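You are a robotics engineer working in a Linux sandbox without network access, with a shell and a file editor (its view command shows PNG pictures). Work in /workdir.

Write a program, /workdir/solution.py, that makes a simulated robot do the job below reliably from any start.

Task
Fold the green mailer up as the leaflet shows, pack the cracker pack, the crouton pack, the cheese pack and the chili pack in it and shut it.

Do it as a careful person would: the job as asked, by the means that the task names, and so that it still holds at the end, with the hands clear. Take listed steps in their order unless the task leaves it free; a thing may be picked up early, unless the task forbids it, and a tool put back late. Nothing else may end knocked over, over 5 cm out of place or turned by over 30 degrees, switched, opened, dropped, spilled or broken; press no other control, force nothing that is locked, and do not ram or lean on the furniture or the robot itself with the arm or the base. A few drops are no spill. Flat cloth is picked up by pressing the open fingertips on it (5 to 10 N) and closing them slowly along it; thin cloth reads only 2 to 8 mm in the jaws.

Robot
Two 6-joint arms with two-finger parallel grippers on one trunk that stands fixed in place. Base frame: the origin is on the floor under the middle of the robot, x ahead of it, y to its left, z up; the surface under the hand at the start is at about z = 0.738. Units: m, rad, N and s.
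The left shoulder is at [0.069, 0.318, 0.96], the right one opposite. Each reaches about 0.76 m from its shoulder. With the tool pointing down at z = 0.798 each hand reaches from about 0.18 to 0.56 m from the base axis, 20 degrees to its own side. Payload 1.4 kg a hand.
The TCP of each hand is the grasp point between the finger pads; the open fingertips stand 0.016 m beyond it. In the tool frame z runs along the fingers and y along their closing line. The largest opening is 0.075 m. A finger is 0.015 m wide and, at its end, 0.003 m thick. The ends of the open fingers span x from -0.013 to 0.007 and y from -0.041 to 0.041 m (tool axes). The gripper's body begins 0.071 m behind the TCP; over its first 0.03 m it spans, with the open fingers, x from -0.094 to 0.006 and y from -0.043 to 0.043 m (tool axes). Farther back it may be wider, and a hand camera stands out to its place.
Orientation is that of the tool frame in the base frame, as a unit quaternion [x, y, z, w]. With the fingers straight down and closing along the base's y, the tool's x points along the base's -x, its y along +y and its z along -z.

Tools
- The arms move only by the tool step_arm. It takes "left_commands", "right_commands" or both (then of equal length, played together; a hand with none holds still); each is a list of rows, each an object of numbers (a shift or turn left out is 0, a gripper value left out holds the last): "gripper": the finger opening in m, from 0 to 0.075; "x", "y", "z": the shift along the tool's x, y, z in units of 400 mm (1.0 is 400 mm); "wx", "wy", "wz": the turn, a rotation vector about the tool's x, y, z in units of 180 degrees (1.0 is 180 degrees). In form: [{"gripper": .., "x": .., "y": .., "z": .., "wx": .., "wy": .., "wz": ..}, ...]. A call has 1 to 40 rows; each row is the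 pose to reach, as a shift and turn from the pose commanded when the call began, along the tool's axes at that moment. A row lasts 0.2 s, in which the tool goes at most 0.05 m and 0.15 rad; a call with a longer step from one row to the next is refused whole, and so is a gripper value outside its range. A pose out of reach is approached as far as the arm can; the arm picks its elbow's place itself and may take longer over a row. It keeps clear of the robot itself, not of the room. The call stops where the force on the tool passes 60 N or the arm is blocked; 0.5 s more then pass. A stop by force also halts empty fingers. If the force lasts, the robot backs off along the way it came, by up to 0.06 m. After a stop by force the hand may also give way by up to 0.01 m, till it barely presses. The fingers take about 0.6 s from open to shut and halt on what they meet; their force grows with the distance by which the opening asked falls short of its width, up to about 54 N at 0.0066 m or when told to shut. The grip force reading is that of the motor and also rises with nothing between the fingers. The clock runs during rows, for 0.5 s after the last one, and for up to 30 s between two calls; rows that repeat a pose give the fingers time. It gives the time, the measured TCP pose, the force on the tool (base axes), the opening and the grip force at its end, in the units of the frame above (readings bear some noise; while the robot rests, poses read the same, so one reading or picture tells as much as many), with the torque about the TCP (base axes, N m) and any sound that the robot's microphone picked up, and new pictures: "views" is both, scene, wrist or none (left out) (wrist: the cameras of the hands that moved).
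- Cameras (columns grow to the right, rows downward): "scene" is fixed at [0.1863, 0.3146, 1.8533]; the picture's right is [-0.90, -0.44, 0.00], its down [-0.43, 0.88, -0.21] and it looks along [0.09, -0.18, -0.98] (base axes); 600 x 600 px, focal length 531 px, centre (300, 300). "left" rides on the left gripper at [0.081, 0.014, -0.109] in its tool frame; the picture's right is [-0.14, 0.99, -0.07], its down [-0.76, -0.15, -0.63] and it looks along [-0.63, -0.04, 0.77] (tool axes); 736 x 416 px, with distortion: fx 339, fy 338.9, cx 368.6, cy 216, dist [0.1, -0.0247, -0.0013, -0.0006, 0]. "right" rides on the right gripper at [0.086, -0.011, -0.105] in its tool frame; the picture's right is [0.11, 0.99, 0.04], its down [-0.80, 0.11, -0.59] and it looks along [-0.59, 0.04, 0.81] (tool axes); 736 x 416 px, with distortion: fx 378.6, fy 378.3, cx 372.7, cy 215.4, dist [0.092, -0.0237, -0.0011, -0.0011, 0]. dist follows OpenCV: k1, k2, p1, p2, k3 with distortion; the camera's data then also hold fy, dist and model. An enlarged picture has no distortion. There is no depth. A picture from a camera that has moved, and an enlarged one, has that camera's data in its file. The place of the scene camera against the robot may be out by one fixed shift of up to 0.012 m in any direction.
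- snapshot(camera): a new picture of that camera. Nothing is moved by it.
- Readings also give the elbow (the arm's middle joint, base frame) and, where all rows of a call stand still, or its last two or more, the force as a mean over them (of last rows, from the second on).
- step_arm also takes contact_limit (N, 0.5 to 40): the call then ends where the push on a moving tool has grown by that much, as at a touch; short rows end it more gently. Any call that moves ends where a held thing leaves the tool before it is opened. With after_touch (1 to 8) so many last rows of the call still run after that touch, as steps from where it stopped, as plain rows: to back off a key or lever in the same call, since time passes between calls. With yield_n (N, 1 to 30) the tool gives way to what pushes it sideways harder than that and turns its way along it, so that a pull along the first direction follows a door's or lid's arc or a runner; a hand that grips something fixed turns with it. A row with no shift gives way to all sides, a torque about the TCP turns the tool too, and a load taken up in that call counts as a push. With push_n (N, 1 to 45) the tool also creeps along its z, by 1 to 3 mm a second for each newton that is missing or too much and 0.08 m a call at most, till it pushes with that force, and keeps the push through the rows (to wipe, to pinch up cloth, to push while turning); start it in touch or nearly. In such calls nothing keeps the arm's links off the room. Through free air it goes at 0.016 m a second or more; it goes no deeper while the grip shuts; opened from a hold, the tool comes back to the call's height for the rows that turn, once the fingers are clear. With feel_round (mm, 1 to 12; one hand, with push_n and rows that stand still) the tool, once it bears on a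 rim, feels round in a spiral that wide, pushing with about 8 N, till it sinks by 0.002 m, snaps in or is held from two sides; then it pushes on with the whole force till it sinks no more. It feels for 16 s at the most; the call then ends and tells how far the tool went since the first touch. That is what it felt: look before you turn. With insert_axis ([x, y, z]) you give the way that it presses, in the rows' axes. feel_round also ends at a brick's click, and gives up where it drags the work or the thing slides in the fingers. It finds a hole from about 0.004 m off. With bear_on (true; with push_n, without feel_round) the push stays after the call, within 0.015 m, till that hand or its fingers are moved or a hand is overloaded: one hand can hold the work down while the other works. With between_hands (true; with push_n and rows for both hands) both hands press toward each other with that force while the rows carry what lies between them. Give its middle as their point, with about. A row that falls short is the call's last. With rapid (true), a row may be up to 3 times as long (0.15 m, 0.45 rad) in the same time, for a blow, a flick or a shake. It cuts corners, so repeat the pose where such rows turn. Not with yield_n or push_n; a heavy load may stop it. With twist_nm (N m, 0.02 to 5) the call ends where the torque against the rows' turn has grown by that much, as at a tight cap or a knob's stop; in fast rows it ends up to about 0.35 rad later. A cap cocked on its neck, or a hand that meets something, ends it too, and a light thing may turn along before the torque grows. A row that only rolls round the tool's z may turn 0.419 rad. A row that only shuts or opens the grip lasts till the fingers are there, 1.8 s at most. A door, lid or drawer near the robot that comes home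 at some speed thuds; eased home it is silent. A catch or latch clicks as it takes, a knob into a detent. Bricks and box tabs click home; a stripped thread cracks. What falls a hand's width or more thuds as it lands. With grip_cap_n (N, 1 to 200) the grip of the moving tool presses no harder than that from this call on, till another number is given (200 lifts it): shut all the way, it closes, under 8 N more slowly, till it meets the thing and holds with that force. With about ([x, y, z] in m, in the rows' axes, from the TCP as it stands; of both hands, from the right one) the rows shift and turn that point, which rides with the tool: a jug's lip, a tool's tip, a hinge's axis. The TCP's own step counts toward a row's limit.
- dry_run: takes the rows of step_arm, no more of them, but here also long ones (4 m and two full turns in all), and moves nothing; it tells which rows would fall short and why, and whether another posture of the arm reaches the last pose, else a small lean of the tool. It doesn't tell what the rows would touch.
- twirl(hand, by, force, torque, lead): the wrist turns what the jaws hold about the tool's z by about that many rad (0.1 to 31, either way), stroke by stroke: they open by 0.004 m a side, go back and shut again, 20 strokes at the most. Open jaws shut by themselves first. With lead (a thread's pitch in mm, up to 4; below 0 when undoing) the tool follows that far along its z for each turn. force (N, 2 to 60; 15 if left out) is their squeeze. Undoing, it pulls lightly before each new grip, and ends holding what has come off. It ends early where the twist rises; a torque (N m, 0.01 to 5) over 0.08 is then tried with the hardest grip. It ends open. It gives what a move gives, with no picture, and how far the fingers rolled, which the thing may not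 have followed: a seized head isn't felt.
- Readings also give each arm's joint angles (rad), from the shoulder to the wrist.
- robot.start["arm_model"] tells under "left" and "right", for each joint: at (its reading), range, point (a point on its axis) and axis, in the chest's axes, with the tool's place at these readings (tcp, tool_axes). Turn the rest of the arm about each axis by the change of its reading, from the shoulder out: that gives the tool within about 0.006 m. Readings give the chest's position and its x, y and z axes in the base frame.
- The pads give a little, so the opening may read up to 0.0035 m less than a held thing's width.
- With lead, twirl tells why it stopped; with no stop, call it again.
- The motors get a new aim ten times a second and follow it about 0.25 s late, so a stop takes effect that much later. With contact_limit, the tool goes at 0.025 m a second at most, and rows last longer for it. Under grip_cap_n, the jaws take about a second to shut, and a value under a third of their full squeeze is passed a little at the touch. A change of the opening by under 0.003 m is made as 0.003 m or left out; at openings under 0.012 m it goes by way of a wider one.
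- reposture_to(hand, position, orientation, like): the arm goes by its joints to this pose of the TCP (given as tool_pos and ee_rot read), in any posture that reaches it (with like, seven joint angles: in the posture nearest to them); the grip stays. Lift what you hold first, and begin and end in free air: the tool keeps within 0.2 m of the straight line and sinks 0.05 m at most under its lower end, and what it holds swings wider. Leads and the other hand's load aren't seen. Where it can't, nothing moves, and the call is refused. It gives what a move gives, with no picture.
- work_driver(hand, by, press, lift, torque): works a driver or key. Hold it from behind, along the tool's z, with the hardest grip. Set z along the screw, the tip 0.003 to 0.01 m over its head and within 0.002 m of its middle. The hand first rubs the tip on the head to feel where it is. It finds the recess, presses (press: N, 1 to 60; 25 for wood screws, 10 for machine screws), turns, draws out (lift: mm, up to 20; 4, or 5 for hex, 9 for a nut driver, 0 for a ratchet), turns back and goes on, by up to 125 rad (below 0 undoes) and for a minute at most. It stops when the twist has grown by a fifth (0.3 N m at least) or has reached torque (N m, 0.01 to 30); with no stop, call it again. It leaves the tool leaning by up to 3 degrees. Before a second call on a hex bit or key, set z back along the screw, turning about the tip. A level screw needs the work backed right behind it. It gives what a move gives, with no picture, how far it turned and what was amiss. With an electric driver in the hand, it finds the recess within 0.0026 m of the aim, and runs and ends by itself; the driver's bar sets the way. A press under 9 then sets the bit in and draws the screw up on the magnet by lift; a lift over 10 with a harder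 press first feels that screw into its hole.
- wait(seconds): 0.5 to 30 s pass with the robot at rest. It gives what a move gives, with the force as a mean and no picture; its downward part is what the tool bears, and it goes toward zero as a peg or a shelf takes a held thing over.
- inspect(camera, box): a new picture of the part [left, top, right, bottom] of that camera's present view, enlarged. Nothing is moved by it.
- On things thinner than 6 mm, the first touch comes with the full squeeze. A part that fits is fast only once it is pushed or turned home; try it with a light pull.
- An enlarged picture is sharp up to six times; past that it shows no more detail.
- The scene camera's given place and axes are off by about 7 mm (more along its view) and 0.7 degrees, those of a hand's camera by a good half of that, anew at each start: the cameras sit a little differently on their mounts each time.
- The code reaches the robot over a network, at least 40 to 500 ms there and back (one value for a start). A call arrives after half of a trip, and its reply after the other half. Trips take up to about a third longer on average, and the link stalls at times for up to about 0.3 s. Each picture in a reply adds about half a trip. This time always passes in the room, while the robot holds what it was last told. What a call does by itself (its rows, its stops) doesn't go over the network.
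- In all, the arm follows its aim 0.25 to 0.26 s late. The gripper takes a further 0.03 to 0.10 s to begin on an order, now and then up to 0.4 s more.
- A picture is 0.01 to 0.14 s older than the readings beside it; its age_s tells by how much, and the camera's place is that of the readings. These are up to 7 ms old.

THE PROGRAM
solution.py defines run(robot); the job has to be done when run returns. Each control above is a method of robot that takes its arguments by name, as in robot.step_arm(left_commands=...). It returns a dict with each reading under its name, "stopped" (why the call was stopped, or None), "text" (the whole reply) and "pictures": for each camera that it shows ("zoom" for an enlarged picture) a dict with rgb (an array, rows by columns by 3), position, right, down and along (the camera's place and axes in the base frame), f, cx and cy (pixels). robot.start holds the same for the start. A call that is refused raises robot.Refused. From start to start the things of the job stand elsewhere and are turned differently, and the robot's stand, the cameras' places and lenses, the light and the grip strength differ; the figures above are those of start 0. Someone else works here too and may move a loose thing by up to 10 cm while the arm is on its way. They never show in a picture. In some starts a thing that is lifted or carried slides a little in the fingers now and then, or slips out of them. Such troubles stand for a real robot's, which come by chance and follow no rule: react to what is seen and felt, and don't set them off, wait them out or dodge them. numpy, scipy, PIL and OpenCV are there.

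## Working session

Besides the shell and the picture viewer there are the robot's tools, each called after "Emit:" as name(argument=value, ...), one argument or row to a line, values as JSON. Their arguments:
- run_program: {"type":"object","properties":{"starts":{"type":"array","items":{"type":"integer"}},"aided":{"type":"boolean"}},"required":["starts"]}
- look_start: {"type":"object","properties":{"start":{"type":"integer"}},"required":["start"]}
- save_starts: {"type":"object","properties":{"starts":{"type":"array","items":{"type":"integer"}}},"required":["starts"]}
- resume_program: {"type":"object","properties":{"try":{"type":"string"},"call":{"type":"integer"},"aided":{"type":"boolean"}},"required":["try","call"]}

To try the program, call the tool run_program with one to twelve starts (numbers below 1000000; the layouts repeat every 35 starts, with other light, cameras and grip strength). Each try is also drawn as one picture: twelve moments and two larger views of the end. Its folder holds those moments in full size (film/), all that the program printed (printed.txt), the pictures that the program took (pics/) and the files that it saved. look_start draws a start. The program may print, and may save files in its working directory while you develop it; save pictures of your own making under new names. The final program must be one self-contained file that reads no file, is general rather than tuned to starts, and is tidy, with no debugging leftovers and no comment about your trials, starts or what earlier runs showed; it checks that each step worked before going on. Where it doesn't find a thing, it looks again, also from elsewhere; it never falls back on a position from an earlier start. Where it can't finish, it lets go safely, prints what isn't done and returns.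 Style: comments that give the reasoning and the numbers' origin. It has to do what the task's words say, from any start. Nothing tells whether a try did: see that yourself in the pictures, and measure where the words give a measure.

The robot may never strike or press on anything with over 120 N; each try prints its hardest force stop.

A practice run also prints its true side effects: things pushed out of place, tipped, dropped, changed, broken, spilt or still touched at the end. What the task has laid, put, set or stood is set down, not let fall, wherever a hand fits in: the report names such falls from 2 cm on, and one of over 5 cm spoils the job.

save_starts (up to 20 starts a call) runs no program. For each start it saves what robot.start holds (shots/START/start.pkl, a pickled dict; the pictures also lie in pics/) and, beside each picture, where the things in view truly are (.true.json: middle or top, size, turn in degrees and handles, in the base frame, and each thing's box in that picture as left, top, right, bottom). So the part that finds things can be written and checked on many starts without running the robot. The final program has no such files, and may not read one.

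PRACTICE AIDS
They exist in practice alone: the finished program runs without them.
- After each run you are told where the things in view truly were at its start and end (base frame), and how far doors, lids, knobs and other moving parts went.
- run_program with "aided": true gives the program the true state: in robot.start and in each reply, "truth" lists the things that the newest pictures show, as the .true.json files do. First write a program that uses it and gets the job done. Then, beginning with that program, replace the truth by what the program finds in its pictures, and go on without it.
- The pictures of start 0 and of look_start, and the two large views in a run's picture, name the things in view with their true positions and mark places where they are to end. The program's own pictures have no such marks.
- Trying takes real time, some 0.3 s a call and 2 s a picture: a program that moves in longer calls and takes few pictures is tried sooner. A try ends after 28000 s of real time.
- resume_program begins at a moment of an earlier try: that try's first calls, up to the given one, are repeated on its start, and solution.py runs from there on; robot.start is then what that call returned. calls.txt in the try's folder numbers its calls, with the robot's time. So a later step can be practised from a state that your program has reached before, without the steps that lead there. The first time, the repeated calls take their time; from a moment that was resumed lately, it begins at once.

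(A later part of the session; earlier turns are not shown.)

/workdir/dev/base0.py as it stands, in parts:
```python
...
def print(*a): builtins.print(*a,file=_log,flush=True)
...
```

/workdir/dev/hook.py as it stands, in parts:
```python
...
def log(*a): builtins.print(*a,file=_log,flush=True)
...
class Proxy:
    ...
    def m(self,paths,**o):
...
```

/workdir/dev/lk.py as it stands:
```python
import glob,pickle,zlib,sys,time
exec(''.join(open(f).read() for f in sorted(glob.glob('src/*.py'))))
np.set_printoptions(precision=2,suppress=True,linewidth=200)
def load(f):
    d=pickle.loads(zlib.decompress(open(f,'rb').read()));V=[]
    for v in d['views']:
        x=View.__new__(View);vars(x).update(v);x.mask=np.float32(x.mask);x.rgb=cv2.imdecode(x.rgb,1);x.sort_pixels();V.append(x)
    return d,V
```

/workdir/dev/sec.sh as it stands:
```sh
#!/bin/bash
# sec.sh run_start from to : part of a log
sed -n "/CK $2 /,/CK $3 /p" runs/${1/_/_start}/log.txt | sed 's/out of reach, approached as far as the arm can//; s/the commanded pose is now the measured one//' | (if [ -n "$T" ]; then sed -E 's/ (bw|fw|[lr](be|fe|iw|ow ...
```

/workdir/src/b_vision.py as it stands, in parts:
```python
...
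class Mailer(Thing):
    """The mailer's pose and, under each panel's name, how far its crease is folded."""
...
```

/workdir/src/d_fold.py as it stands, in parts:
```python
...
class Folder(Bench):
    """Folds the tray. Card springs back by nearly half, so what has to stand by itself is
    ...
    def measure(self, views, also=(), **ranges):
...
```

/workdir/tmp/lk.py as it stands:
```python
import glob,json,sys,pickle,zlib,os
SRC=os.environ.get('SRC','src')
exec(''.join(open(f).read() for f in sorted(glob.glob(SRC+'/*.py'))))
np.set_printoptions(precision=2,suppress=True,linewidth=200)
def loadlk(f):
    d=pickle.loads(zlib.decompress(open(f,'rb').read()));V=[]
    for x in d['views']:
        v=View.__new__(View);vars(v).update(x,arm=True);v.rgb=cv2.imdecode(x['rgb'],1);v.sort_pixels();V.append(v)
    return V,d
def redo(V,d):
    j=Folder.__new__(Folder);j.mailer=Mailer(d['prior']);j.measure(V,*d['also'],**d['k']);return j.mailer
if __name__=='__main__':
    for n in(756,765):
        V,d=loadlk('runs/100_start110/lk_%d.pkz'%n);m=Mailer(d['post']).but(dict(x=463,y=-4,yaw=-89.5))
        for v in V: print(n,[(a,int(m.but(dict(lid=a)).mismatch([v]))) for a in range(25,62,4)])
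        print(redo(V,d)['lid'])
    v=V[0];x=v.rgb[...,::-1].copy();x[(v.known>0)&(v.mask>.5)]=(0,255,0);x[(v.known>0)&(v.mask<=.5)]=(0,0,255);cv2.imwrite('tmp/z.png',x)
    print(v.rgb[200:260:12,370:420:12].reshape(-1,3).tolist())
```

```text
start 126: the program ran to its end; ended at 1459 s after 816 calls; force stops 0; side effects: none; picture: runs/113_start126/film.png
truly, at the start (base frame, m): green mailer middle [0.426, 0.087, 0.744], turned -50.0 degrees; cracker pack middle [0.496, -0.244, 0.752], turned 102.0 degrees; green mailer inside top [0.429, 0.09, 0.746], turned -50.0 degrees; crouton pack middle [0.469, 0.402, 0.752], turned -69.0 degrees; cheese pack middle [0.612, 0.398, 0.752], turned 174.0 degrees; chili pack middle [0.429, -0.32, 0.751], turned 77.0 degrees; green mailer left front ear middle [0.271, 0.126, 0.744], turned to -0.0 degrees (shut 90.0, open 0.0); green mailer left outer wall middle [0.34, 0.191, 0.744], turned to 0.0 degrees (shut 90.0, open 0.0); green mailer left wall top middle [0.318, 0.218, 0.744], turned to 0.0 degrees (shut 90.0, open 0.0); green mailer left inner wall middle [0.296, 0.245, 0.744], turned to 0.0 degrees (shut 90.0, open 0.0); green mailer front wall middle [0.353, 0.026, 0.744], turned to 0.0 degrees (shut 90.0, open 0.0); green mailer left back ear middle [0.417, 0.246, 0.744], turned to 0.0 degrees (shut 90.0, open 0.0); green mailer back wall middle [0.5, 0.148, 0.744], turned to -0.0 degrees (shut 90.0, open 0.0); green mailer left lid wing middle [0.499, 0.298, 0.744], turned to 0.0 degrees (shut 90.0, open 0.0); green mailer right front ear middle [0.435, -0.072, 0.744], turned to -0.0 degrees (shut 90.0, open 0.0); green mailer right outer wall middle [0.512, -0.017, 0.744], turned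 to 0.0 degrees (shut 90.0, open 0.0)
truly, at the end (base frame, m): green mailer middle [0.45, -0.019, 0.744], turned -95.0 degrees; green mailer right wall top middle [0.441, -0.119, 0.807], turned to 93.6 degrees (shut 90.0, open 0.0); green mailer right lid wing middle [0.442, -0.111, 0.781], turned to 89.0 degrees (shut 90.0, open 0.0); green mailer right outer wall middle [0.441, -0.122, 0.776], turned to 89.6 degrees (shut 90.0, open 0.0); green mailer right inner wall middle [0.442, -0.115, 0.776], turned to 85.7 degrees (shut 90.0, open 0.0); green mailer left wall top middle [0.458, 0.081, 0.807], turned to 90.9 degrees (shut 90.0, open 0.0); green mailer front wall middle [0.386, -0.013, 0.776], turned to 89.3 degrees (shut 90.0, open 0.0); green mailer tuck flap middle [0.389, -0.014, 0.775], turned to 88.4 degrees (shut 90.0, open 0.0); green mailer left lid wing middle [0.458, 0.073, 0.781], turned to 89.0 degrees (shut 90.0, open 0.0); green mailer left outer wall middle [0.459, 0.084, 0.776], turned to 89.6 degrees (shut 90.0, open 0.0); green mailer lid middle [0.45, -0.019, 0.805], turned to 91.2 degrees (shut 90.0, open 0.0); green mailer left inner wall middle [0.458, 0.077, 0.776], turned to 88.4 degrees (shut 90.0, open 0.0); green mailer back wall middle [0.513, -0.024, 0.776], turned to 90.9 degrees (shut 90.0, open 0.0)
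truly, parts that move: green mailer left front ear turns from 90 (shut) to 0 (open) degrees: -0 at the start, -0.6 to 160.5 on the way, 89.6 at the end; green mailer left outer wall turns from 90 (shut) to 0 (open) degrees: 0 at the start, 0 to 90.4 on the way, 89.6 at the end; green mailer left wall top turns from 90 (shut) to 0 (open) degrees: 0 at the start, 0 to 98.9 on the way, 90.9 at the end; green mailer left inner wall turns from 90 (shut) to 0 (open) degrees: 0 at the start, 0 to 108.8 on the way, 88.4 at the end; green mailer front wall turns from 90 (shut) to 0 (open) degrees: 0 at the start, 0 to 134.5 on the way, 89.3 at the end; green mailer left back ear turns from 90 (shut) to 0 (open) degrees: 0 at the start, 0 to 156.5 on the way, 89.6 at the end; green mailer back wall turns from 90 (shut) to 0 (open) degrees: -0 at the start, -0.4 to 91.3 on the way, 90.9 at the end; green mailer left lid wing turns from 90 (shut) to 0 (open) degrees: 0 at the start, -0.1 to 93.9 on the way, 89 at the end

start 127: the program ran to its end; ended at 1495 s after 853 calls; force stops 0; side effects: none; picture: runs/113_start127/film.png
truly, at the start (base frame, m): green mailer middle [0.293, 0.141, 0.751], turned -107.0 degrees; green mailer inside top [0.297, 0.14, 0.753], turned -107.0 degrees; crouton pack middle [0.443, 0.408, 0.758], turned 74.0 degrees; cheese pack middle [0.509, -0.196, 0.758], turned 80.0 degrees; chili pack middle [0.34, -0.155, 0.758], turned 165.0 degrees; green mailer right wall top middle [0.243, -0.021, 0.751], turned to 0.0 degrees (shut 90.0, open 0.0); green mailer right outer wall middle [0.254, 0.012, 0.751], turned to 0.0 degrees (shut 90.0, open 0.0); green mailer right inner wall middle [0.234, -0.054, 0.751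], turned to 0.0 degrees (shut 90.0, open 0.0); green mailer right back ear middle [0.346, -0.009, 0.751], turned to 0.0 degrees (shut 90.0, open 0.0); green mailer right front ear middle [0.165, 0.046, 0.751], turned to -0.0 degrees (shut 90.0, open 0.0); green mailer right lid wing middle [0.442, -0.025, 0.751], turned to 0.0 degrees (shut 90.0, open 0.0); green mailer back wall middle [0.385, 0.114, 0.751], turned to -0.0 degrees (shut 90.0, open 0.0); green mailer left front ear middle [0.24, 0.292, 0.751], turned to -0.0 degrees (shut 90.0, open 0.0); green mailer left outer wall middle [0.332, 0.271, 0.751], turned to 0.0 degrees (shut 90.0, open 0.0); green mailer left wall top middle [0.342, 0.304, 0.751], turned to 0.0 degrees (shut 90.0, open 0.0); green mailer left inner wall middle [0.352, 0.337, 0.751], turned to 0.0 degrees (shut 90.0, open 0.0)
truly, at the end (base frame, m): green mailer middle [0.45, -0.01, 0.751], turned -95.0 degrees; green mailer right wall top middle [0.441, -0.11, 0.814], turned to 92.9 degrees (shut 90.0, open 0.0); green mailer right lid wing middle [0.441, -0.102, 0.789], turned to 89.0 degrees (shut 90.0, open 0.0); green mailer right outer wall middle [0.44, -0.113, 0.783], turned to 89.6 degrees (shut 90.0, open 0.0); green mailer left wall top middle [0.459, 0.09, 0.814], turned to 90.8 degrees (shut 90.0, open 0.0); green mailer right inner wall middle [0.441, -0.106, 0.783], turned to 86.4 degrees (shut 90.0, open 0.0); green mailer left lid wing middle [0.458, 0.082, 0.789], turned to 89.0 degrees (shut 90.0, open 0.0); green mailer front wall middle [0.386, -0.004, 0.783], turned to 89.2 degrees (shut 90.0, open 0.0); green mailer left outer wall middle [0.459, 0.093, 0.783], turned to 89.6 degrees (shut 90.0, open 0.0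); green mailer tuck flap middle [0.389, -0.005, 0.782], turned to 88.7 degrees (shut 90.0, open 0.0); green mailer left inner wall middle [0.459, 0.086, 0.783], turned to 88.5 degrees (shut 90.0, open 0.0); green mailer lid middle [0.45, -0.01, 0.812], turned to 90.9 degrees (shut 90.0, open 0.0); green mailer back wall middle [0.513, -0.016, 0.783], turned to 91.2 degrees (shut 90.0, open 0.0)
truly, parts that move: green mailer right wall top turns from 90 (shut) to 0 (open) degrees: 0 at the start, 0 to 98.9 on the way, 92.9 at the end; green mailer right outer wall turns from 90 (shut) to 0 (open) degrees: 0 at the start, 0 to 90.4 on the way, 89.6 at the end; green mailer right inner wall turns from 90 (shut) to 0 (open) degrees: 0 at the start, 0 to 110.2 on the way, 86.4 at the end; green mailer right back ear turns from 90 (shut) to 0 (open) degrees: 0 at the start, 0 to 155.5 on the way, 89.6 at the end; green mailer right front ear turns from 90 (shut) to 0 (open) degrees: -0 at the start, -1.7 to 163.7 on the way, 89.6 at the end; green mailer right lid wing turns from 90 (shut) to 0 (open) degrees: 0 at the start, -0.5 to 94 on the way, 89 at the end; green mailer back wall turns from 90 (shut) to 0 (open) degrees: -0 at the start, -0.2 to 91.3 on the way, 91.2 at the end; green mailer left front ear turns from 90 (shut) to 0 (open) degrees: -0 at the start, -1.7 to 160.9 on the way, 89.6 at the end

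start 128: the program ran to its end; ended at 1467 s after 822 calls; force stops 0; side effects: none; picture: runs/113_start128/film.png
truly, at the start (base frame, m): green mailer middle [0.395, 0.09, 0.735], turned -101.0 degrees; cracker pack middle [0.314, 0.357, 0.743], turned -119.0 degrees; green mailer inside top [0.399, 0.089, 0.736], turned -101.0 degrees; crouton pack middle [0.647, -0.245, 0.743], turned -145.0 degrees; cheese pack middle [0.293, -0.243, 0.742], turned -49.0 degrees; chili pack middle [0.376, 0.408, 0.741], turned -57.0 degrees; green mailer right wall top middle [0.362, -0.077, 0.735], turned to 0.0 degrees (shut 90.0, open 0.0); green mailer right inner wall middle [0.356, -0.11, 0.735], turned to 0.0 degrees (shut 90.0, open 0.0); green mailer left front ear middle [0.327, 0.234, 0.735], turned to -0.0 degrees (shut 90.0, open 0.0); green mailer right outer wall middle [0.369, -0.042, 0.735], turned to 0.0 degrees (shut 90.0, open 0.0); green mailer right front ear middle [0.278, -0.018, 0.735], turned to -0.0 degrees (shut 90.0, open 0.0); green mailer left outer wall middle [0.42, 0.223, 0.735], turned to 0.0 degrees (shut 90.0, open 0.0); green mailer front wall middle [0.301, 0.108, 0.735], turned to 0.0 degrees (shut 90.0, open 0.0); green mailer left wall top middle [0.427, 0.257, 0.735], turned to 0.0 degrees (shut 90.0, open 0.0); green mailer left inner wall middle [0.433, 0.291, 0.735], turned to 0.0 degrees (shut 90.0, open 0.0); green mailer right back ear middle [0.463, -0.054, 0.735], turned to 0.0 degrees (shut 90.0, open 0.0)
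truly, at the end (base frame, m): green mailer middle [0.446, -0.016, 0.735], turned -95.0 degrees; green mailer right wall top middle [0.437, -0.116, 0.798], turned to 90.6 degrees (shut 90.0, open 0.0); green mailer right lid wing middle [0.438, -0.108, 0.772], turned to 89.0 degrees (shut 90.0, open 0.0); green mailer right outer wall middle [0.437, -0.119, 0.767], turned to 89.6 degrees (shut 90.0, open 0.0); green mailer left wall top middle [0.455, 0.084, 0.798], turned to 90.5 degrees (shut 90.0, open 0.0); green mailer right inner wall middle [0.438, -0.112, 0.767], turned to 88.7 degrees (shut 90.0, open 0.0); green mailer left lid wing middle [0.454, 0.076, 0.772], turned to 89.0 degrees (shut 90.0, open 0.0); green mailer left outer wall middle [0.455, 0.087, 0.767], turned to 89.6 degrees (shut 90.0, open 0.0); green mailer front wall middle [0.382, -0.01, 0.766], turned to 89.3 degrees (shut 90.0, open 0.0); green mailer left inner wall middle [0.454, 0.08, 0.767], turned to 88.9 degrees (shut 90.0, open 0.0); green mailer tuck flap middle [0.385, -0.01, 0.765], turned to 88.6 degrees (shut 90.0, open 0.0); green mailer lid middle [0.446, -0.016, 0.795], turned to 91.0 degrees (shut 90.0, open 0.0); green mailer back wall middle [0.509, -0.021, 0.766], turned to 91.1 degrees (shut 90.0, open 0.0)
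truly, parts that move: green mailer right wall top turns from 90 (shut) to 0 (open) degrees: 0 at the start, 0 to 98.7 on the way, 90.6 at the end; green mailer right inner wall turns from 90 (shut) to 0 (open) degrees: 0 at the start, 0 to 110.6 on the way, 88.7 at the end; green mailer left front ear turns from 90 (shut) to 0 (open) degrees: -0 at the start, -1.1 to 162.1 on the way, 89.6 at the end; green mailer right outer wall turns from 90 (shut) to 0 (open) degrees: 0 at the start, 0 to 90.4 on the way, 89.6 at the end; green mailer right front ear turns from 90 (shut) to 0 (open) degrees: -0 at the start, -1.1 to 162.9 on the way, 89.6 at the end; green mailer left outer wall turns from 90 (shut) to 0 (open) degrees: 0 at the start, 0 to 90.4 on the way, 89.6 at the end; green mailer front wall turns from 90 (shut) to 0 (open) degrees: 0 at the start, 0 to 134.8 on the way, 89.3 at the end; green mailer left wall top turns from 90 (shut) to 0 (open) degrees: 0 at the start, 0 to 98.8 on the way, 90.5 at the end

start 131: the program ran to its end; ended at 1374 s after 769 calls; force stops 0; side effects: none; picture: runs/113_start131/film.png
truly, at the start (base frame, m): green mailer middle [0.296, 0.192, 0.739], turned -91.0 degrees; cracker pack middle [0.163, 0.625, 0.747], turned 72.0 degrees; green mailer inside top [0.3, 0.192, 0.74], turned -91.0 degrees; crouton pack middle [0.463, -0.198, 0.747], turned 57.0 degrees; cheese pack middle [0.337, -0.225, 0.746], turned -164.0 degrees; chili pack middle [0.473, 0.479, 0.745], turned -143.0 degrees; dome lid middle [0.226, 0.842, 0.746], turned 64.0 degrees; dome lid middle [0.35, 0.819, 0.746], turned 77.0 degrees; green mailer left inner wall middle [0.298, 0.397, 0.739], turned to 0.0 degrees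 (shut 90.0, open 0.0); green mailer left wall top middle [0.298, 0.362, 0.739], turned to 0.0 degrees (shut 90.0, open 0.0); green mailer left front ear middle [0.203, 0.322, 0.739], turned to -0.0 degrees (shut 90.0, open 0.0); green mailer left outer wall middle [0.297, 0.327, 0.739], turned to 0.0 degrees (shut 90.0, open 0.0); green mailer right inner wall middle [0.293, -0.012, 0.739], turned to 0.0 degrees (shut 90.0, open 0.0); green mailer left back ear middle [0.392, 0.32, 0.739], turned to 0.0 degrees (shut 90.0, open 0.0); green mailer right wall top middle [0.294, 0.023, 0.739], turned to 0.0 degrees (shut 90.0, open 0.0)
truly, at the end (base frame, m): green mailer middle [0.451, -0.018, 0.739], turned -95.0 degrees; green mailer right wall top middle [0.443, -0.118, 0.802], turned to 93.0 degrees (shut 90.0, open 0.0); green mailer right lid wing middle [0.444, -0.11, 0.776], turned to 89.0 degrees (shut 90.0, open 0.0); green mailer right outer wall middle [0.442, -0.121, 0.771], turned to 89.6 degrees (shut 90.0, open 0.0); green mailer right inner wall middle [0.443, -0.114, 0.771], turned to 86.4 degrees (shut 90.0, open 0.0); green mailer left wall top middle [0.46, 0.082, 0.802], turned to 90.5 degrees (shut 90.0, open 0.0); green mailer front wall middle [0.387, -0.012, 0.77], turned to 89.3 degrees (shut 90.0, open 0.0); green mailer tuck flap middle [0.39, -0.012, 0.769], turned to 88.3 degrees (shut 90.0, open 0.0); green mailer left lid wing middle [0.46, 0.074, 0.776], turned to 89.0 degrees (shut 90.0, open 0.0); green mailer left outer wall middle [0.46, 0.085, 0.771], turned to 89.6 degrees (shut 90.0, open 0.0); green mailer left inner wall middle [0.46, 0.078, 0.771], turned to 88.9 degrees (shut 90.0, open 0.0); green mailer lid middle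 [0.452, -0.018, 0.8], turned to 91.3 degrees (shut 90.0, open 0.0); green mailer back wall middle [0.515, -0.023, 0.771], turned to 90.9 degrees (shut 90.0, open 0.0)
truly, parts that move: green mailer left inner wall turns from 90 (shut) to 0 (open) degrees: 0 at the start, 0 to 110.8 on the way, 88.9 at the end; green mailer left wall top turns from 90 (shut) to 0 (open) degrees: 0 at the start, 0 to 98.6 on the way, 90.5 at the end; green mailer left front ear turns from 90 (shut) to 0 (open) degrees: -0 at the start, -0.5 to 161.6 on the way, 89.6 at the end; green mailer left outer wall turns from 90 (shut) to 0 (open) degrees: 0 at the start, 0 to 90.4 on the way, 89.6 at the end; green mailer right inner wall turns from 90 (shut) to 0 (open) degrees: 0 at the start, 0 to 110 on the way, 86.4 at the end; green mailer left back ear turns from 90 (shut) to 0 (open) degrees: 0 at the start, 0 to 156.4 on the way, 89.6 at the end; green mailer right wall top turns from 90 (shut) to 0 (open) degrees: 0 at the start, 0 to 98.8 on the way, 93 at the end; green mailer front wall turns from 90 (shut) to 0 (open) degrees: 0 at the start, 0 to 134.4 on the way, 89.3 at the end

start 134: the program ran to its end; ended at 1588 s after 868 calls; force stops 0; side effects: none; picture: runs/113_start134/film.png
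truly, at the start (base frame, m): green mailer middle [0.533, 0.031, 0.742], turned 56.0 degrees; cracker pack middle [0.389, 0.438, 0.749], turned 42.0 degrees; green mailer inside top [0.53, 0.033, 0.743], turned 56.0 degrees; crouton pack middle [0.521, 0.48, 0.749], turned -28.0 degrees; cheese pack middle [0.684, -0.1, 0.748], turned -176.0 degrees; chili pack middle [0.641, -0.299, 0.748], turned -63.0 degrees; green mailer tuck flap middle [0.303, 0.19, 0.742], turned to -0.0 degrees (shut 90.0, open 0.0); green mailer lid middle [0.377, 0.138, 0.742], turned to -0.0 degrees (shut 90.0, open 0.0); green mailer left lid wing middle [0.311, 0.044, 0.742], turned to 0.0 degrees (shut 90.0, open 0.0); green mailer right lid wing middle [0.441, 0.234, 0.742], turned to 0.0 degrees (shut 90.0, open 0.0); green mailer back wall middle [0.454, 0.085, 0.742], turned to -0.0 degrees (shut 90.0, open 0.0); green mailer left back ear middle [0.383, -0.022, 0.742], turned to 0.0 degrees (shut 90.0, open 0.0); green mailer right back ear middle [0.528, 0.191, 0.742], turned to 0.0 degrees (shut 90.0, open 0.0); green mailer left outer wall middle [0.457, -0.08, 0.742], turned to 0.0 degrees (shut 90.0, open 0.0); green mailer left wall top middle [0.437, -0.109, 0.742], turned to 0.0 degrees (shut 90.0, open 0.0); green mailer right outer wall middle [0.61, 0.142, 0.742], turned to 0.0 degrees (shut 90.0, open 0.0)
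truly, at the end (base frame, m): green mailer middle [0.454, -0.007, 0.742], turned -96.0 degrees; green mailer right wall top middle [0.444, -0.107, 0.805], turned to 91.2 degrees (shut 90.0, open 0.0); green mailer left wall top middle [0.464, 0.093, 0.805], turned to 91.2 degrees (shut 90.0, open 0.0); green mailer right lid wing middle [0.445, -0.099, 0.779], turned to 89.0 degrees (shut 90.0, open 0.0); green mailer right outer wall middle [0.444, -0.11, 0.773], turned to 89.6 degrees (shut 90.0, open 0.0); green mailer right inner wall middle [0.445, -0.103, 0.774], turned to 88.2 degrees (shut 90.0, open 0.0); green mailer left lid wing middle [0.464, 0.085, 0.779], turned to 89.0 degrees (shut 90.0, open 0.0); green mailer left outer wall middle [0.465, 0.096, 0.773], turned to 89.6 degrees (shut 90.0, open 0.0); green mailer left inner wall middle [0.464, 0.089, 0.774], turned to 88.2 degrees (shut 90.0, open 0.0); green mailer front wall middle [0.39, 0.0, 0.773], turned to 89.2 degrees (shut 90.0, open 0.0); green mailer tuck flap middle [0.393, -0.001, 0.772], turned to 88.6 degrees (shut 90.0, open 0.0); green mailer lid middle [0.455, -0.007, 0.802], turned to 91.0 degrees (shut 90.0, open 0.0); green mailer back wall middle [0.517, -0.013, 0.773], turned to 91.2 degrees (shut 90.0, open 0.0)
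truly, parts that move: green mailer tuck flap turns from 90 (shut) to 0 (open) degrees: -0 at the start, -11 to 112 on the way, 88.6 at the end; green mailer lid turns from 90 (shut) to 0 (open) degrees: -0 at the start, -2.8 to 91 on the way, 91 at the end; green mailer left lid wing turns from 90 (shut) to 0 (open) degrees: 0 at the start, 0 to 94.7 on the way, 89 at the end; green mailer right lid wing turns from 90 (shut) to 0 (open) degrees: 0 at the start, -0.4 to 94.8 on the way, 89 at the end; green mailer back wall turns from 90 (shut) to 0 (open) degrees: -0 at the start, -0.3 to 91.3 on the way, 91.2 at the end; green mailer left back ear turns from 90 (shut) to 0 (open) degrees: 0 at the start, 0 to 162.2 on the way, 89.6 at the end; green mailer right back ear turns from 90 (shut) to 0 (open) degrees: 0 at the start, 0 to 155.8 on the way, 89.6 at the end; green mailer left outer wall turns from 90 (shut) to 0 (open) degrees: 0 at the start, -0.2 to 90.4 on the way, 89.6 at the end

start 180: the program ran to its end; ended at 1612 s after 865 calls; force stops 0; side effects: none; picture: runs/113_start180/film.png
truly, at the start (base frame, m): green mailer middle [0.409, -0.003, 0.748], turned -145.0 degrees; cracker pack middle [0.459, 0.279, 0.756], turned -115.0 degrees; green mailer inside top [0.412, -0.006, 0.75], turned -145.0 degrees; crouton pack middle [0.389, -0.349, 0.756], turned 139.0 degrees; cheese pack middle [0.233, -0.315, 0.755], turned -144.0 degrees; chili pack middle [0.659, 0.294, 0.754], turned 107.0 degrees; green mailer front wall middle [0.355, 0.076, 0.748], turned to 0.0 degrees (shut 90.0, open 0.0); green mailer right wall top middle [0.27, -0.099, 0.748], turned to 0.0 degrees (shut 90.0, open 0.0); green mailer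 right back ear middle [0.357, -0.153, 0.748], turned to 0.0 degrees (shut 90.0, open 0.0); green mailer right outer wall middle [0.298, -0.079, 0.748], turned to 0.0 degrees (shut 90.0, open 0.0); green mailer right front ear middle [0.25, 0.002, 0.748], turned to -0.0 degrees (shut 90.0, open 0.0); green mailer right inner wall middle [0.241, -0.119, 0.748], turned to 0.0 degrees (shut 90.0, open 0.0); green mailer left front ear middle [0.462, 0.148, 0.748], turned to -0.0 degrees (shut 90.0, open 0.0); green mailer right lid wing middle [0.423, -0.225, 0.748], turned to 0.0 degrees (shut 90.0, open 0.0); green mailer back wall middle [0.464, -0.082, 0.748], turned to -0.0 degrees (shut 90.0, open 0.0); green mailer left outer wall middle [0.521, 0.074, 0.748], turned to 0.0 degrees (shut 90.0, open 0.0)
truly, at the end (base frame, m): green mailer middle [0.457, -0.001, 0.748], turned -91.0 degrees; green mailer right wall top middle [0.456, -0.101, 0.811], turned to 91.2 degrees (shut 90.0, open 0.0); green mailer left wall top middle [0.459, 0.099, 0.811], turned to 91.1 degrees (shut 90.0, open 0.0); green mailer right lid wing middle [0.456, -0.094, 0.785], turned to 89.0 degrees (shut 90.0, open 0.0); green mailer right outer wall middle [0.456, -0.105, 0.78], turned to 89.6 degrees (shut 90.0, open 0.0); green mailer right inner wall middle [0.456, -0.098, 0.78], turned to 88.2 degrees (shut 90.0, open 0.0); green mailer left lid wing middle [0.459, 0.091, 0.785], turned to 89.0 degrees (shut 90.0, open 0.0); green mailer left outer wall middle [0.459, 0.102, 0.78], turned to 89.6 degrees (shut 90.0, open 0.0); green mailer left inner wall middle [0.459, 0.095, 0.78], turned to 88.3 degrees (shut 90.0, open 0.0); green mailer front wall middle [0.393, 0.0, 0.779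], turned to 89.3 degrees (shut 90.0, open 0.0); green mailer tuck flap middle [0.396, 0.0, 0.778], turned to 88.5 degrees (shut 90.0, open 0.0); green mailer lid middle [0.458, -0.001, 0.809], turned to 91.0 degrees (shut 90.0, open 0.0); green mailer back wall middle [0.521, -0.002, 0.78], turned to 91.1 degrees (shut 90.0, open 0.0)
truly, parts that move: green mailer front wall turns from 90 (shut) to 0 (open) degrees: 0 at the start, 0 to 134.5 on the way, 89.3 at the end; green mailer right wall top turns from 90 (shut) to 0 (open) degrees: 0 at the start, 0 to 98.9 on the way, 91.2 at the end; green mailer right back ear turns from 90 (shut) to 0 (open) degrees: 0 at the start, 0 to 156.7 on the way, 89.6 at the end; green mailer right outer wall turns from 90 (shut) to 0 (open) degrees: 0 at the start, 0 to 90.4 on the way, 89.6 at the end; green mailer right front ear turns from 90 (shut) to 0 (open) degrees: -0 at the start, -0.7 to 161.7 on the way, 89.6 at the end; green mailer right inner wall turns from 90 (shut) to 0 (open) degrees: 0 at the start, 0 to 110.7 on the way, 88.2 at the end; green mailer left front ear turns from 90 (shut) to 0 (open) degrees: -0 at the start, -0.7 to 159.9 on the way, 89.6 at the end; green mailer right lid wing turns from 90 (shut) to 0 (open) degrees: 0 at the start, 0 to 95.9 on the way, 89 at the end
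```

```bash
cd /workdir; T=1 V='jaws|set_down|^REAL|withdraw|settle' W=150 bash dev/sec.sh 113_64 beR end | head -48; T=1 V='jaws|set_down|^REAL' W=150 bash dev/sec.sh 113_64 beR end | tail -3
```

```text
CK beR #383 t=825 est(468.5 5.6 -87.7) d(-2.5 1.4 2.0 -0.3) tilt0 
 #388 hold_down:6 r tip[27 -84 4] off[2 -4 1] w0 F[-1.1 0.7 -21.9] d(-2 -2 -0)
LOOK 0.1s #390 t=837 est(467.6 4.7 -87.5) d(-1.6 2.3 2.0 -0.5) tilt0 
 #396 grip:6 l tip[-99 101 37] off[1 1 4] w36 F[0. 0.2 -0.8] d(-2 -2 -0)
 #397 pinch:3 l tip[-102 100 36] off[-2 1 3] w2 F[0.6 0.4 -1.3] d(-2 -1 -0)
   > 398 stopped in row 22 (left hand): the held thing left the tool; 
 #401 restore:7 l tip[-100 12 151] off[0 0 0] w0 F[0.1 0. -0. ] d(-6 1 -0) TILT4
 #402 move:48 l tip[-100 65 108] off[0 0 2] w0 F[0.1 0.1 -0.4] d(-6 1 -0) TILT4
 #402 tip_up:13 l tip[-100 65 108] off[0 0 2] w0 F[0.1 0.1 -0.4] d(-6 1 -0) TILT4
 #404 tip_up:16 l tip[-100 99 36] off[0 0 3] w0 F[-0. -0.2 0.2] d(-4 -1 -0)
LOOK 0.4s #411 t=882 est(466.6 7.9 -87.8) d(-0.6 1.1 2.0 -0.2) tilt0 
 #414 hold_down:6 r tip[28 -82 4] off[3 -2 1] w0 F[-0.8 0.3 -20.9] d(-2 -0 -0) TILT4
LOOK 0.1s #416 t=894 est(463.8 7.9 -91.0) d(2.2 2.1 2.0 3.0) tilt4 
 #422 grip:6 l tip[-129 99 41] off[-29 0 8] w37 F[4.7 0.9 -4.3] d(-1 3 3)
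 #423 pinch:3 l tip[-80 96 33] off[20 -3 0] w0 F[-2.4 -0.1 0.8] d(4 4 -0)
 #424 grip:9 l tip[-81 93 26] off[19 -6 -7] w36 F[-2.8 -0.3 2.4] d(4 4 -0)
LOOK 0.1s #428 t=915 est(461.8 4.1 -92.1) d(6.2 -0.1 2.0 1.1) tilt0 
 #434 grip:6 l tip[-99 100 36] off[1 1 3] w36 F[-0.3 -0.9 1.4] d(-0 6 1)
 #435 pinch:3 l tip[-102 100 35] off[-2 1 2] w0 F[0.2 -0.4 0.5] d(-0 6 1)
 #436 grip:9 l tip[-102 100 35] off[-2 1 2] w36 F[0.1 -0.8 1.1] d(-0 6 1) TILT1
LOOK 0.1s #440 t=934 est(462.8 2.9 -91.9) d(5.2 1.1 2.0 0.9) tilt1 
 #444 grip:6 l tip[-99 101 35] off[1 2 2] w36 F[0. -0.2 -0.3] d(-1 5 1)
 #445 pinch:3 l tip[-100 100 34] off[0 1 1] w0 F[-0. -0. -0.2] d(-1 5 1)
 #446 grip:9 l tip[-100 99 32] off[0 0 -1] w36 F[-0. 0.2 -0.5] d(-1 5 1) TILT1
LOOK 0.1s #450 t=951 est(461.6 4.2 -92.6) d(6.4 -0.2 2.0 1.6) tilt1 
TROUBLE the mailer won't be gripped
real 1369 cpu 55 MB 345
LOOK 0.1s #450 t=951 est(461.6 4.2 -92.6) d(6.4 -0.2 2.0 1.6) tilt1 
TROUBLE the mailer won't be gripped
real 1369 cpu 55 MB 345
```

```bash
cd /workdir && T=1 V='jaws|set_down|^REAL|withdraw|settle' W=150 bash dev/sec.sh 113_99 packed end | sed -n '/lower_lid/,$p' | head -50
```

```text
 #851 lower_lid:4 l tip[-46 -80 123] off[-1 0 2] w2 F[0.5 1.3 -4.4] d(-4 2 -0) llw=88 l=68 rlw=88 tf=-5
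LOOK 1.0s #853 t=1876 est(468.9 3.1 -89.9) d(-2.9 -4.1 1.5 -1.1) tilt0 l=68/71 tf=-5/0 llw=88/89 rlw=88/89 
 #859 lower_lid:6 r tip[58 -25 99] off[-2 1 -3] w0 F[-0. -0. -3.1] d(3 -3 -1) llw=88 l=70 rlw=88 tf=-8
 #860 lower_lid:8 l tip[-138 -130 180] off[2 1 1] w50 F[-0.5 -0.7 -0.2] d(4 -4 -1) l=70 rlw=88
 #863 bend_flap:7 r tip[90 12 1] off[30 -12 -65] w0 F[0.1 -1.5 -8.7] d(-2 -44 -13) l=57 rlw=88
LOOK 0.3s #865 t=1917 est(427.4 2.5 -103.2) d(-2.4 2.5 1.5 0.2) tilt0 l=57/61 llw=?/89 rlw=88/89 
 #871 bend_flap:11 l tip[34 -104 82] off[-1 -3 2] w0 F[1.6 1.5 -2.3] d(9 7 -6) TILT6 l=77 rlw=89 tf=2
 #872 bend_flap:12 l tip[21 -96 22] off[-14 -8 -11] w0 F[1.3 6.1 -0.4] d(15 23 -13) TILT3 l=92 rlw=89 tf=11
 #873 bend_flap:13 l tip[37 -95 70] off[2 9 2] w0 F[-0.8 -1.7 1.4] d(18 21 -12) l=64 rlw=88 tf=1
 #874 bend_flap:14 l tip[-41 -129 153] off[4 12 4] w0 F[-1.2 -2.2 2.1] d(18 21 -12) l=64 rlw=88 tf=1
 #876 bend_flap:16 r tip[59 45 96] off[-1 2 -3] w0 F[0. 0.1 0.5] d(-0 -22 -30) llw=88 l=62 rlw=88
 #879 side_views:6 l tip[-198 -80 149] off[2 0 -1] w75 F[-0.8 -0.7 3.3] d(-0 -22 -30) llw=88 rlw=88 tf=1
LOOK 2.0s #881 t=1959 est(405.0 7.8 -133.4) d(1.0 0.2 1.5 0.4) tilt0 l=?/64 tf=1/0 llw=88/89 rlw=88/89 
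 #882 both:1 l tip[-94 -68 26] off[0 -2 1] w0 F[0.2 0. 0.1] d(-10 14 -4) rlw=88
 #883 both:1 l tip[-160 -89 109] off[0 1 -1] w0 F[0.1 0.3 -0.1] d(4 -4 -41) llw=88 rlw=88
 #884 side_views:6 l tip[-200 -79 147] off[0 1 -3] w75 F[-0.4 -0.4 1.2] d(4 -4 -41) llw=88 rlw=88
LOOK 1.8s #886 t=1978 est(454.2 3.6 -131.5) d(1.8 0.4 1.5 0.5) tilt0 l=?/58 tf=1/1 llw=88/89 rlw=88/89 
 #887 both:1 l tip[-105 0 36] off[3 0 1] w0 F[5.6 0.6 0.4] d(-1 2 1) TILT1 llw=89 rlw=89
 #888 both:1 l tip[-166 0 109] off[-1 0 -6] w0 F[-0.1 -0.2 0.7] d(-2 -3 -4) llw=88 rlw=88
 #889 side_views:6 l tip[-200 -79 150] off[0 1 0] w75 F[0.3 0.2 -1.3] d(-2 -3 -4) llw=88 rlw=88
LOOK 1.5s #891 t=1995 est(450.0 1.6 -93.6) d(1.0 0.4 1.5 -0.4) tilt0 l=?/59 tf=?/-1 llw=88/89 rlw=88/89 
 #892 tuck_in:2 r tip[143 -2 119] off[-1 -2 -1] w0 F[0.6 0.3 1.2] d(-0 1 -0) llw=88 l=56 rlw=88
 #898 tuck_in:3 r tip[102 -1 62] off[3 -1 -4] w0 F[0.2 0. -23.5] d(-0 1 -0) l=56 rlw=88
 #902 shoehorn:7 l tip[68 -113 145] off[0 0 0] w0 F[-0.3 -0.2 0.6] d(-0 1 -0) l=56 rlw=88
 #903 shoehorn:11 l tip[52 -93 78] off[-10 -15 -4] w0 F[3.4 7.4 -4.3] d(0 24 -8) l=83 rlw=88 tf=2
 #904 shoehorn:14 l tip[37 -72 67] off[-8 -22 -11] w0 F[2.2 7.2 -1.6] d(7 53 -18) l=86 rlw=88 tf=4
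 #905 shoehorn:14 l tip[30 -62 68] off[-15 -12 -10] w0 F[3. 7.8 -1.7] d(11 63 -23) l=86 rlw=88 tf=4
 #906 shoehorn:14 l tip[21 -44 72] off[-24 6 -6] w0 F[4.6 8. -2.4] d(24 83 -33) l=85 rlw=89 tf=3
 #907 shoehorn:19 l tip[38 -60 36] off[-7 -5 -12] w0 F[-1.5 -1.7 3.1] d(27 85 -35) l=64 rlw=88 tf=1
 #914 tuck_in:12 r tip[81 -41 70] off[14 -12 -27] w0 F[0.1 0. -0.4] d(26 84 -35) l=66 rlw=88 tf=1
 #915 tuck_in:19 l tip[38 -60 34] off[0 0 -2] w0 F[-0.7 -0.8 1.3] d(26 84 -35) l=66 rlw=88 tf=1
 #916 tuck_in:22 l tip[-31 -119 133] off[1 1 -3] w0 F[-1. -0.9 1.7] d(26 84 -35) l=66 rlw=88 tf=1
 #917 tuck_in:26 r tip[98 -51 35] off[17 -10 -31] w0 F[0.2 0.4 -0.5] d(26 84 -35) l=66 rlw=88 tf=1
 #920 side_views:6 l tip[-201 -80 150] off[-1 0 0] w74 F[0.2 -0.2 0.3] d(26 84 -35) l=66 rlw=88 tf=1
LOOK 1.9s #922 t=2073 est(532.1 -30.9 -129.4) d(-0.1 0.9 1.5 0.4) tilt0 l=66/69 tf=1/0 llw=?/89 rlw=88/89 
   > LIMIT 923 left 2 [-14.9  84.2  13.5  65.   45.5  69.6] both
 #923 both:1 l tip[-103 -18 19] off[5 -18 -16] w0 F[5. -0.8 4.8] d(2 -0 1) rlw=89
 #924 both:1 l tip[-164 -1 112] off[1 -1 -3] w0 F[-0.6 -0. 1.1] d(-1 13 -3) llw=88 rlw=88
 #925 side_views:6 l tip[-197 -79 149] off[3 1 -1] w75 F[-0.4 -0.1 0.6] d(-1 13 -3) llw=88 rlw=88
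LOOK 1.7s #927 t=2092 est(543.7 1.1 -92.4) d(1.3 -0.1 1.5 -0.6) tilt0 l=?/63 tf=?/1 llw=88/89 rlw=88/89 
 #928 tuck_in:2 r tip[145 -1 120] off[1 -1 0] w0 F[-0.3 0.3 0.3] d(0 1 -1) llw=88 l=60 rlw=88 tf=1
 #934 tuck_in:3 r tip[102 -2 61] off[3 -2 -5] w0 F[0.2 -0.1 -23.7] d(-1 1 -1) l=60 rlw=88 tf=1
 #940 shoehorn:7 l tip[68 -121 135] off[0 0 4] w0 F[0.9 0.5 -1.5] d(-1 1 -1) l=60 rlw=88 tf=1
 #941 shoehorn:11 l tip[56 -95 79] off[-6 -17 -3] w0 F[3. 7.9 -4.1] d(0 20 -7) l=84 rlw=88 tf=3
 #942 shoehorn:14 l tip[39 -70 68] off[-6 -20 -10] w0 F[2.5 7.5 -2.2] d(11 54 -19) l=86 rlw=88 tf=8
 #943 shoehorn:14 l tip[33 -60 70] off[-12 -10 -8] w0 F[2.9 8. -1.6] d(16 65 -24) l=85 rlw=88 tf=7
 #944 shoehorn:14 l tip[20 -36 77] off[-25 14 -1] w0 F[4.8 7.9 -2.6] d(37 91 -40) l=84 rlw=88 tf=4
 #945 shoehorn:19 l tip[41 -57 36] off[-4 -2 -12] w0 F[0.5 0.4 -0.3] d(55 103 -52) l=80 rlw=89
   > LIMIT 946 right 2 [  3.9  70.2  16.1  85.1 -37.    9.2] go
 #949 tuck_in:12 r tip[82 -41 62] off[15 -12 -35] w0 F[-0.4 -0.1 -0.7] d(53 104 -52) l=63 rlw=88
```

```bash
cd /workdir && cat > tmp/t76.py <<'E'
from lk import *
import random
fs=['runs/113_start64/lk_%d.pkz'%n for n in (411,428,440,450)]
random.seed(1);allf=sorted(glob.glob('runs/11[23]*/lk_*.pkz'));random.shuffle(allf);n=0;E={}
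for f in fs+allf:
    d=pickle.loads(zlib.decompress(open(f,'rb').read()));m=Mailer(d['post'])
    if not(m['right back ear']>60 and m['back wall']<10): continue
    V,d=loadlk(f);o=[]
    who=''.join('LR'[int(v.position[1]<0)] for v in V)
    for e in ('left back ear','right back ear'):
        t=d['T'].get('green mailer '+e,{}).get('now')
        j=Folder.__new__(Folder);j.mailer=copy(m);j.measure(V,**{e:(40,110)});o+=[round(j.mailer[e]),t]
        if t is not None and f not in fs: E.setdefault((who,e),[]).append(round(j.mailer[e]-t))
    if f in fs: print(f,who,o)
    n+=1
    if n>90: break
for k,v in E.items(): print(k,sorted(v))
E
OMP_NUM_THREADS=1 python3 tmp/t76.py; python3 - <<'E'
import glob,re
o=[]
for f in sorted(glob.glob('runs/1*/log.txt')):
    L=open(f).read().split('\n')
    i=[k for k,l in enumerate(L) if 'bend_flap' in l]
    if not i: continue
    a=[x for x in L[:i[0]] if x.startswith('LOOK')][-1:];b=[x for x in L[i[0]:] if x.startswith('LOOK')][:2]
    if a and len(b)==2:
        X=[float(re.search(r'est\((\S+)',x)[1]) for x in a+b];tf=re.search(r'tf=\S+/(\S+)',b[1])
        o.append((round(X[1]-X[0]),int(tf[1]) if tf else 0))
print(sorted(x[0] for x in o));print(sorted(x[1] for x in o))
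E
```

```text
runs/113_start64/lk_411.pkz LR [85, 84.6, 88, 91.9]
runs/113_start64/lk_428.pkz L [67, 66.8, 97, 91.7]
runs/113_start64/lk_440.pkz L [67, 66.8, 96, 91.7]
runs/113_start64/lk_450.pkz L [67, 66.8, 97, 91.7]
runs/113_start64/lk_440.pkz L [67, 66.8, 96, 91.7]
runs/113_start64/lk_450.pkz L [67, 66.8, 97, 91.7]
('L', 'left back ear') [-41, -36, -35, -33, -11, -3, -2, -2, -2, -1, -1, -1, -1, 0, 0, 0, 0, 0, 1, 1, 1, 1, 1, 1, 1, 1, 1, 1, 2, 7, 7]
('L', 'right back ear') [-50, -50, -50, -50, -50, -50, -50, -49, -36, -26, -26, -18, -3, -2, -2, -1, -1, 0, 0, 0, 0, 0, 0, 1, 1, 1, 1, 2, 2, 2, 4]
('RR', 'left back ear') [0, 1, 1, 2, 3]
('RR', 'right back ear') [-1, 0, 0, 1, 1]
('LR', 'left back ear') [-2, -1, -1, 0, 0, 0, 0, 0, 1, 1, 1, 1, 1, 1, 1, 1, 1, 1, 1, 1, 1, 1, 1, 1, 1, 1, 1, 2, 2, 2, 2, 2]
('LR', 'right back ear') [-2, -1, -1, -1, 0, 0, 0, 0, 0, 0, 0, 0, 0, 0, 1, 1, 1, 1, 1, 1, 1, 1, 1, 1, 1, 1, 1, 2, 2, 2, 2, 2]
('R', 'left back ear') [-3, -2, -2, -2, -1, -1, -1, 0, 0, 0, 0, 0, 0, 1, 1, 1, 2]
('R', 'right back ear') [-9, -7, -6, -3, -2, -2, -1, -1, -1, -1, 0, 0, 0, 0, 0, 0, 0]
[-42, -20, -15, -15, -14, -13, -9, -8, -6, -6, -6, -5, -5, -5, -5, -4, -4, -4, -4, -4, -4, -4, -4, -4, -4, -4, -4, -4, -4, -4, -4, -4, -4, -4, -4, -3, -3, -3, -3, -3, -3, -3, -3, -3, -3, -3, -3, -3, -3, -2, -2, -2, -2, -2, -2, -2, -2, -2, -1, -1, -1, 0, 0]
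[0, 13, 14, 14, 15, 16, 16, 16, 16, 16, 17, 17, 17, 17, 17, 17, 17, 18, 18, 18, 18, 18, 18, 18, 18, 18, 18, 18, 18, 19, 19, 19, 19, 19, 19, 20, 20, 20, 20, 20, 20, 20, 20, 21, 21, 21, 21, 21, 21, 22, 22, 22, 22, 22, 23, 23, 23, 23, 23, 24, 24, 25, 28]
```

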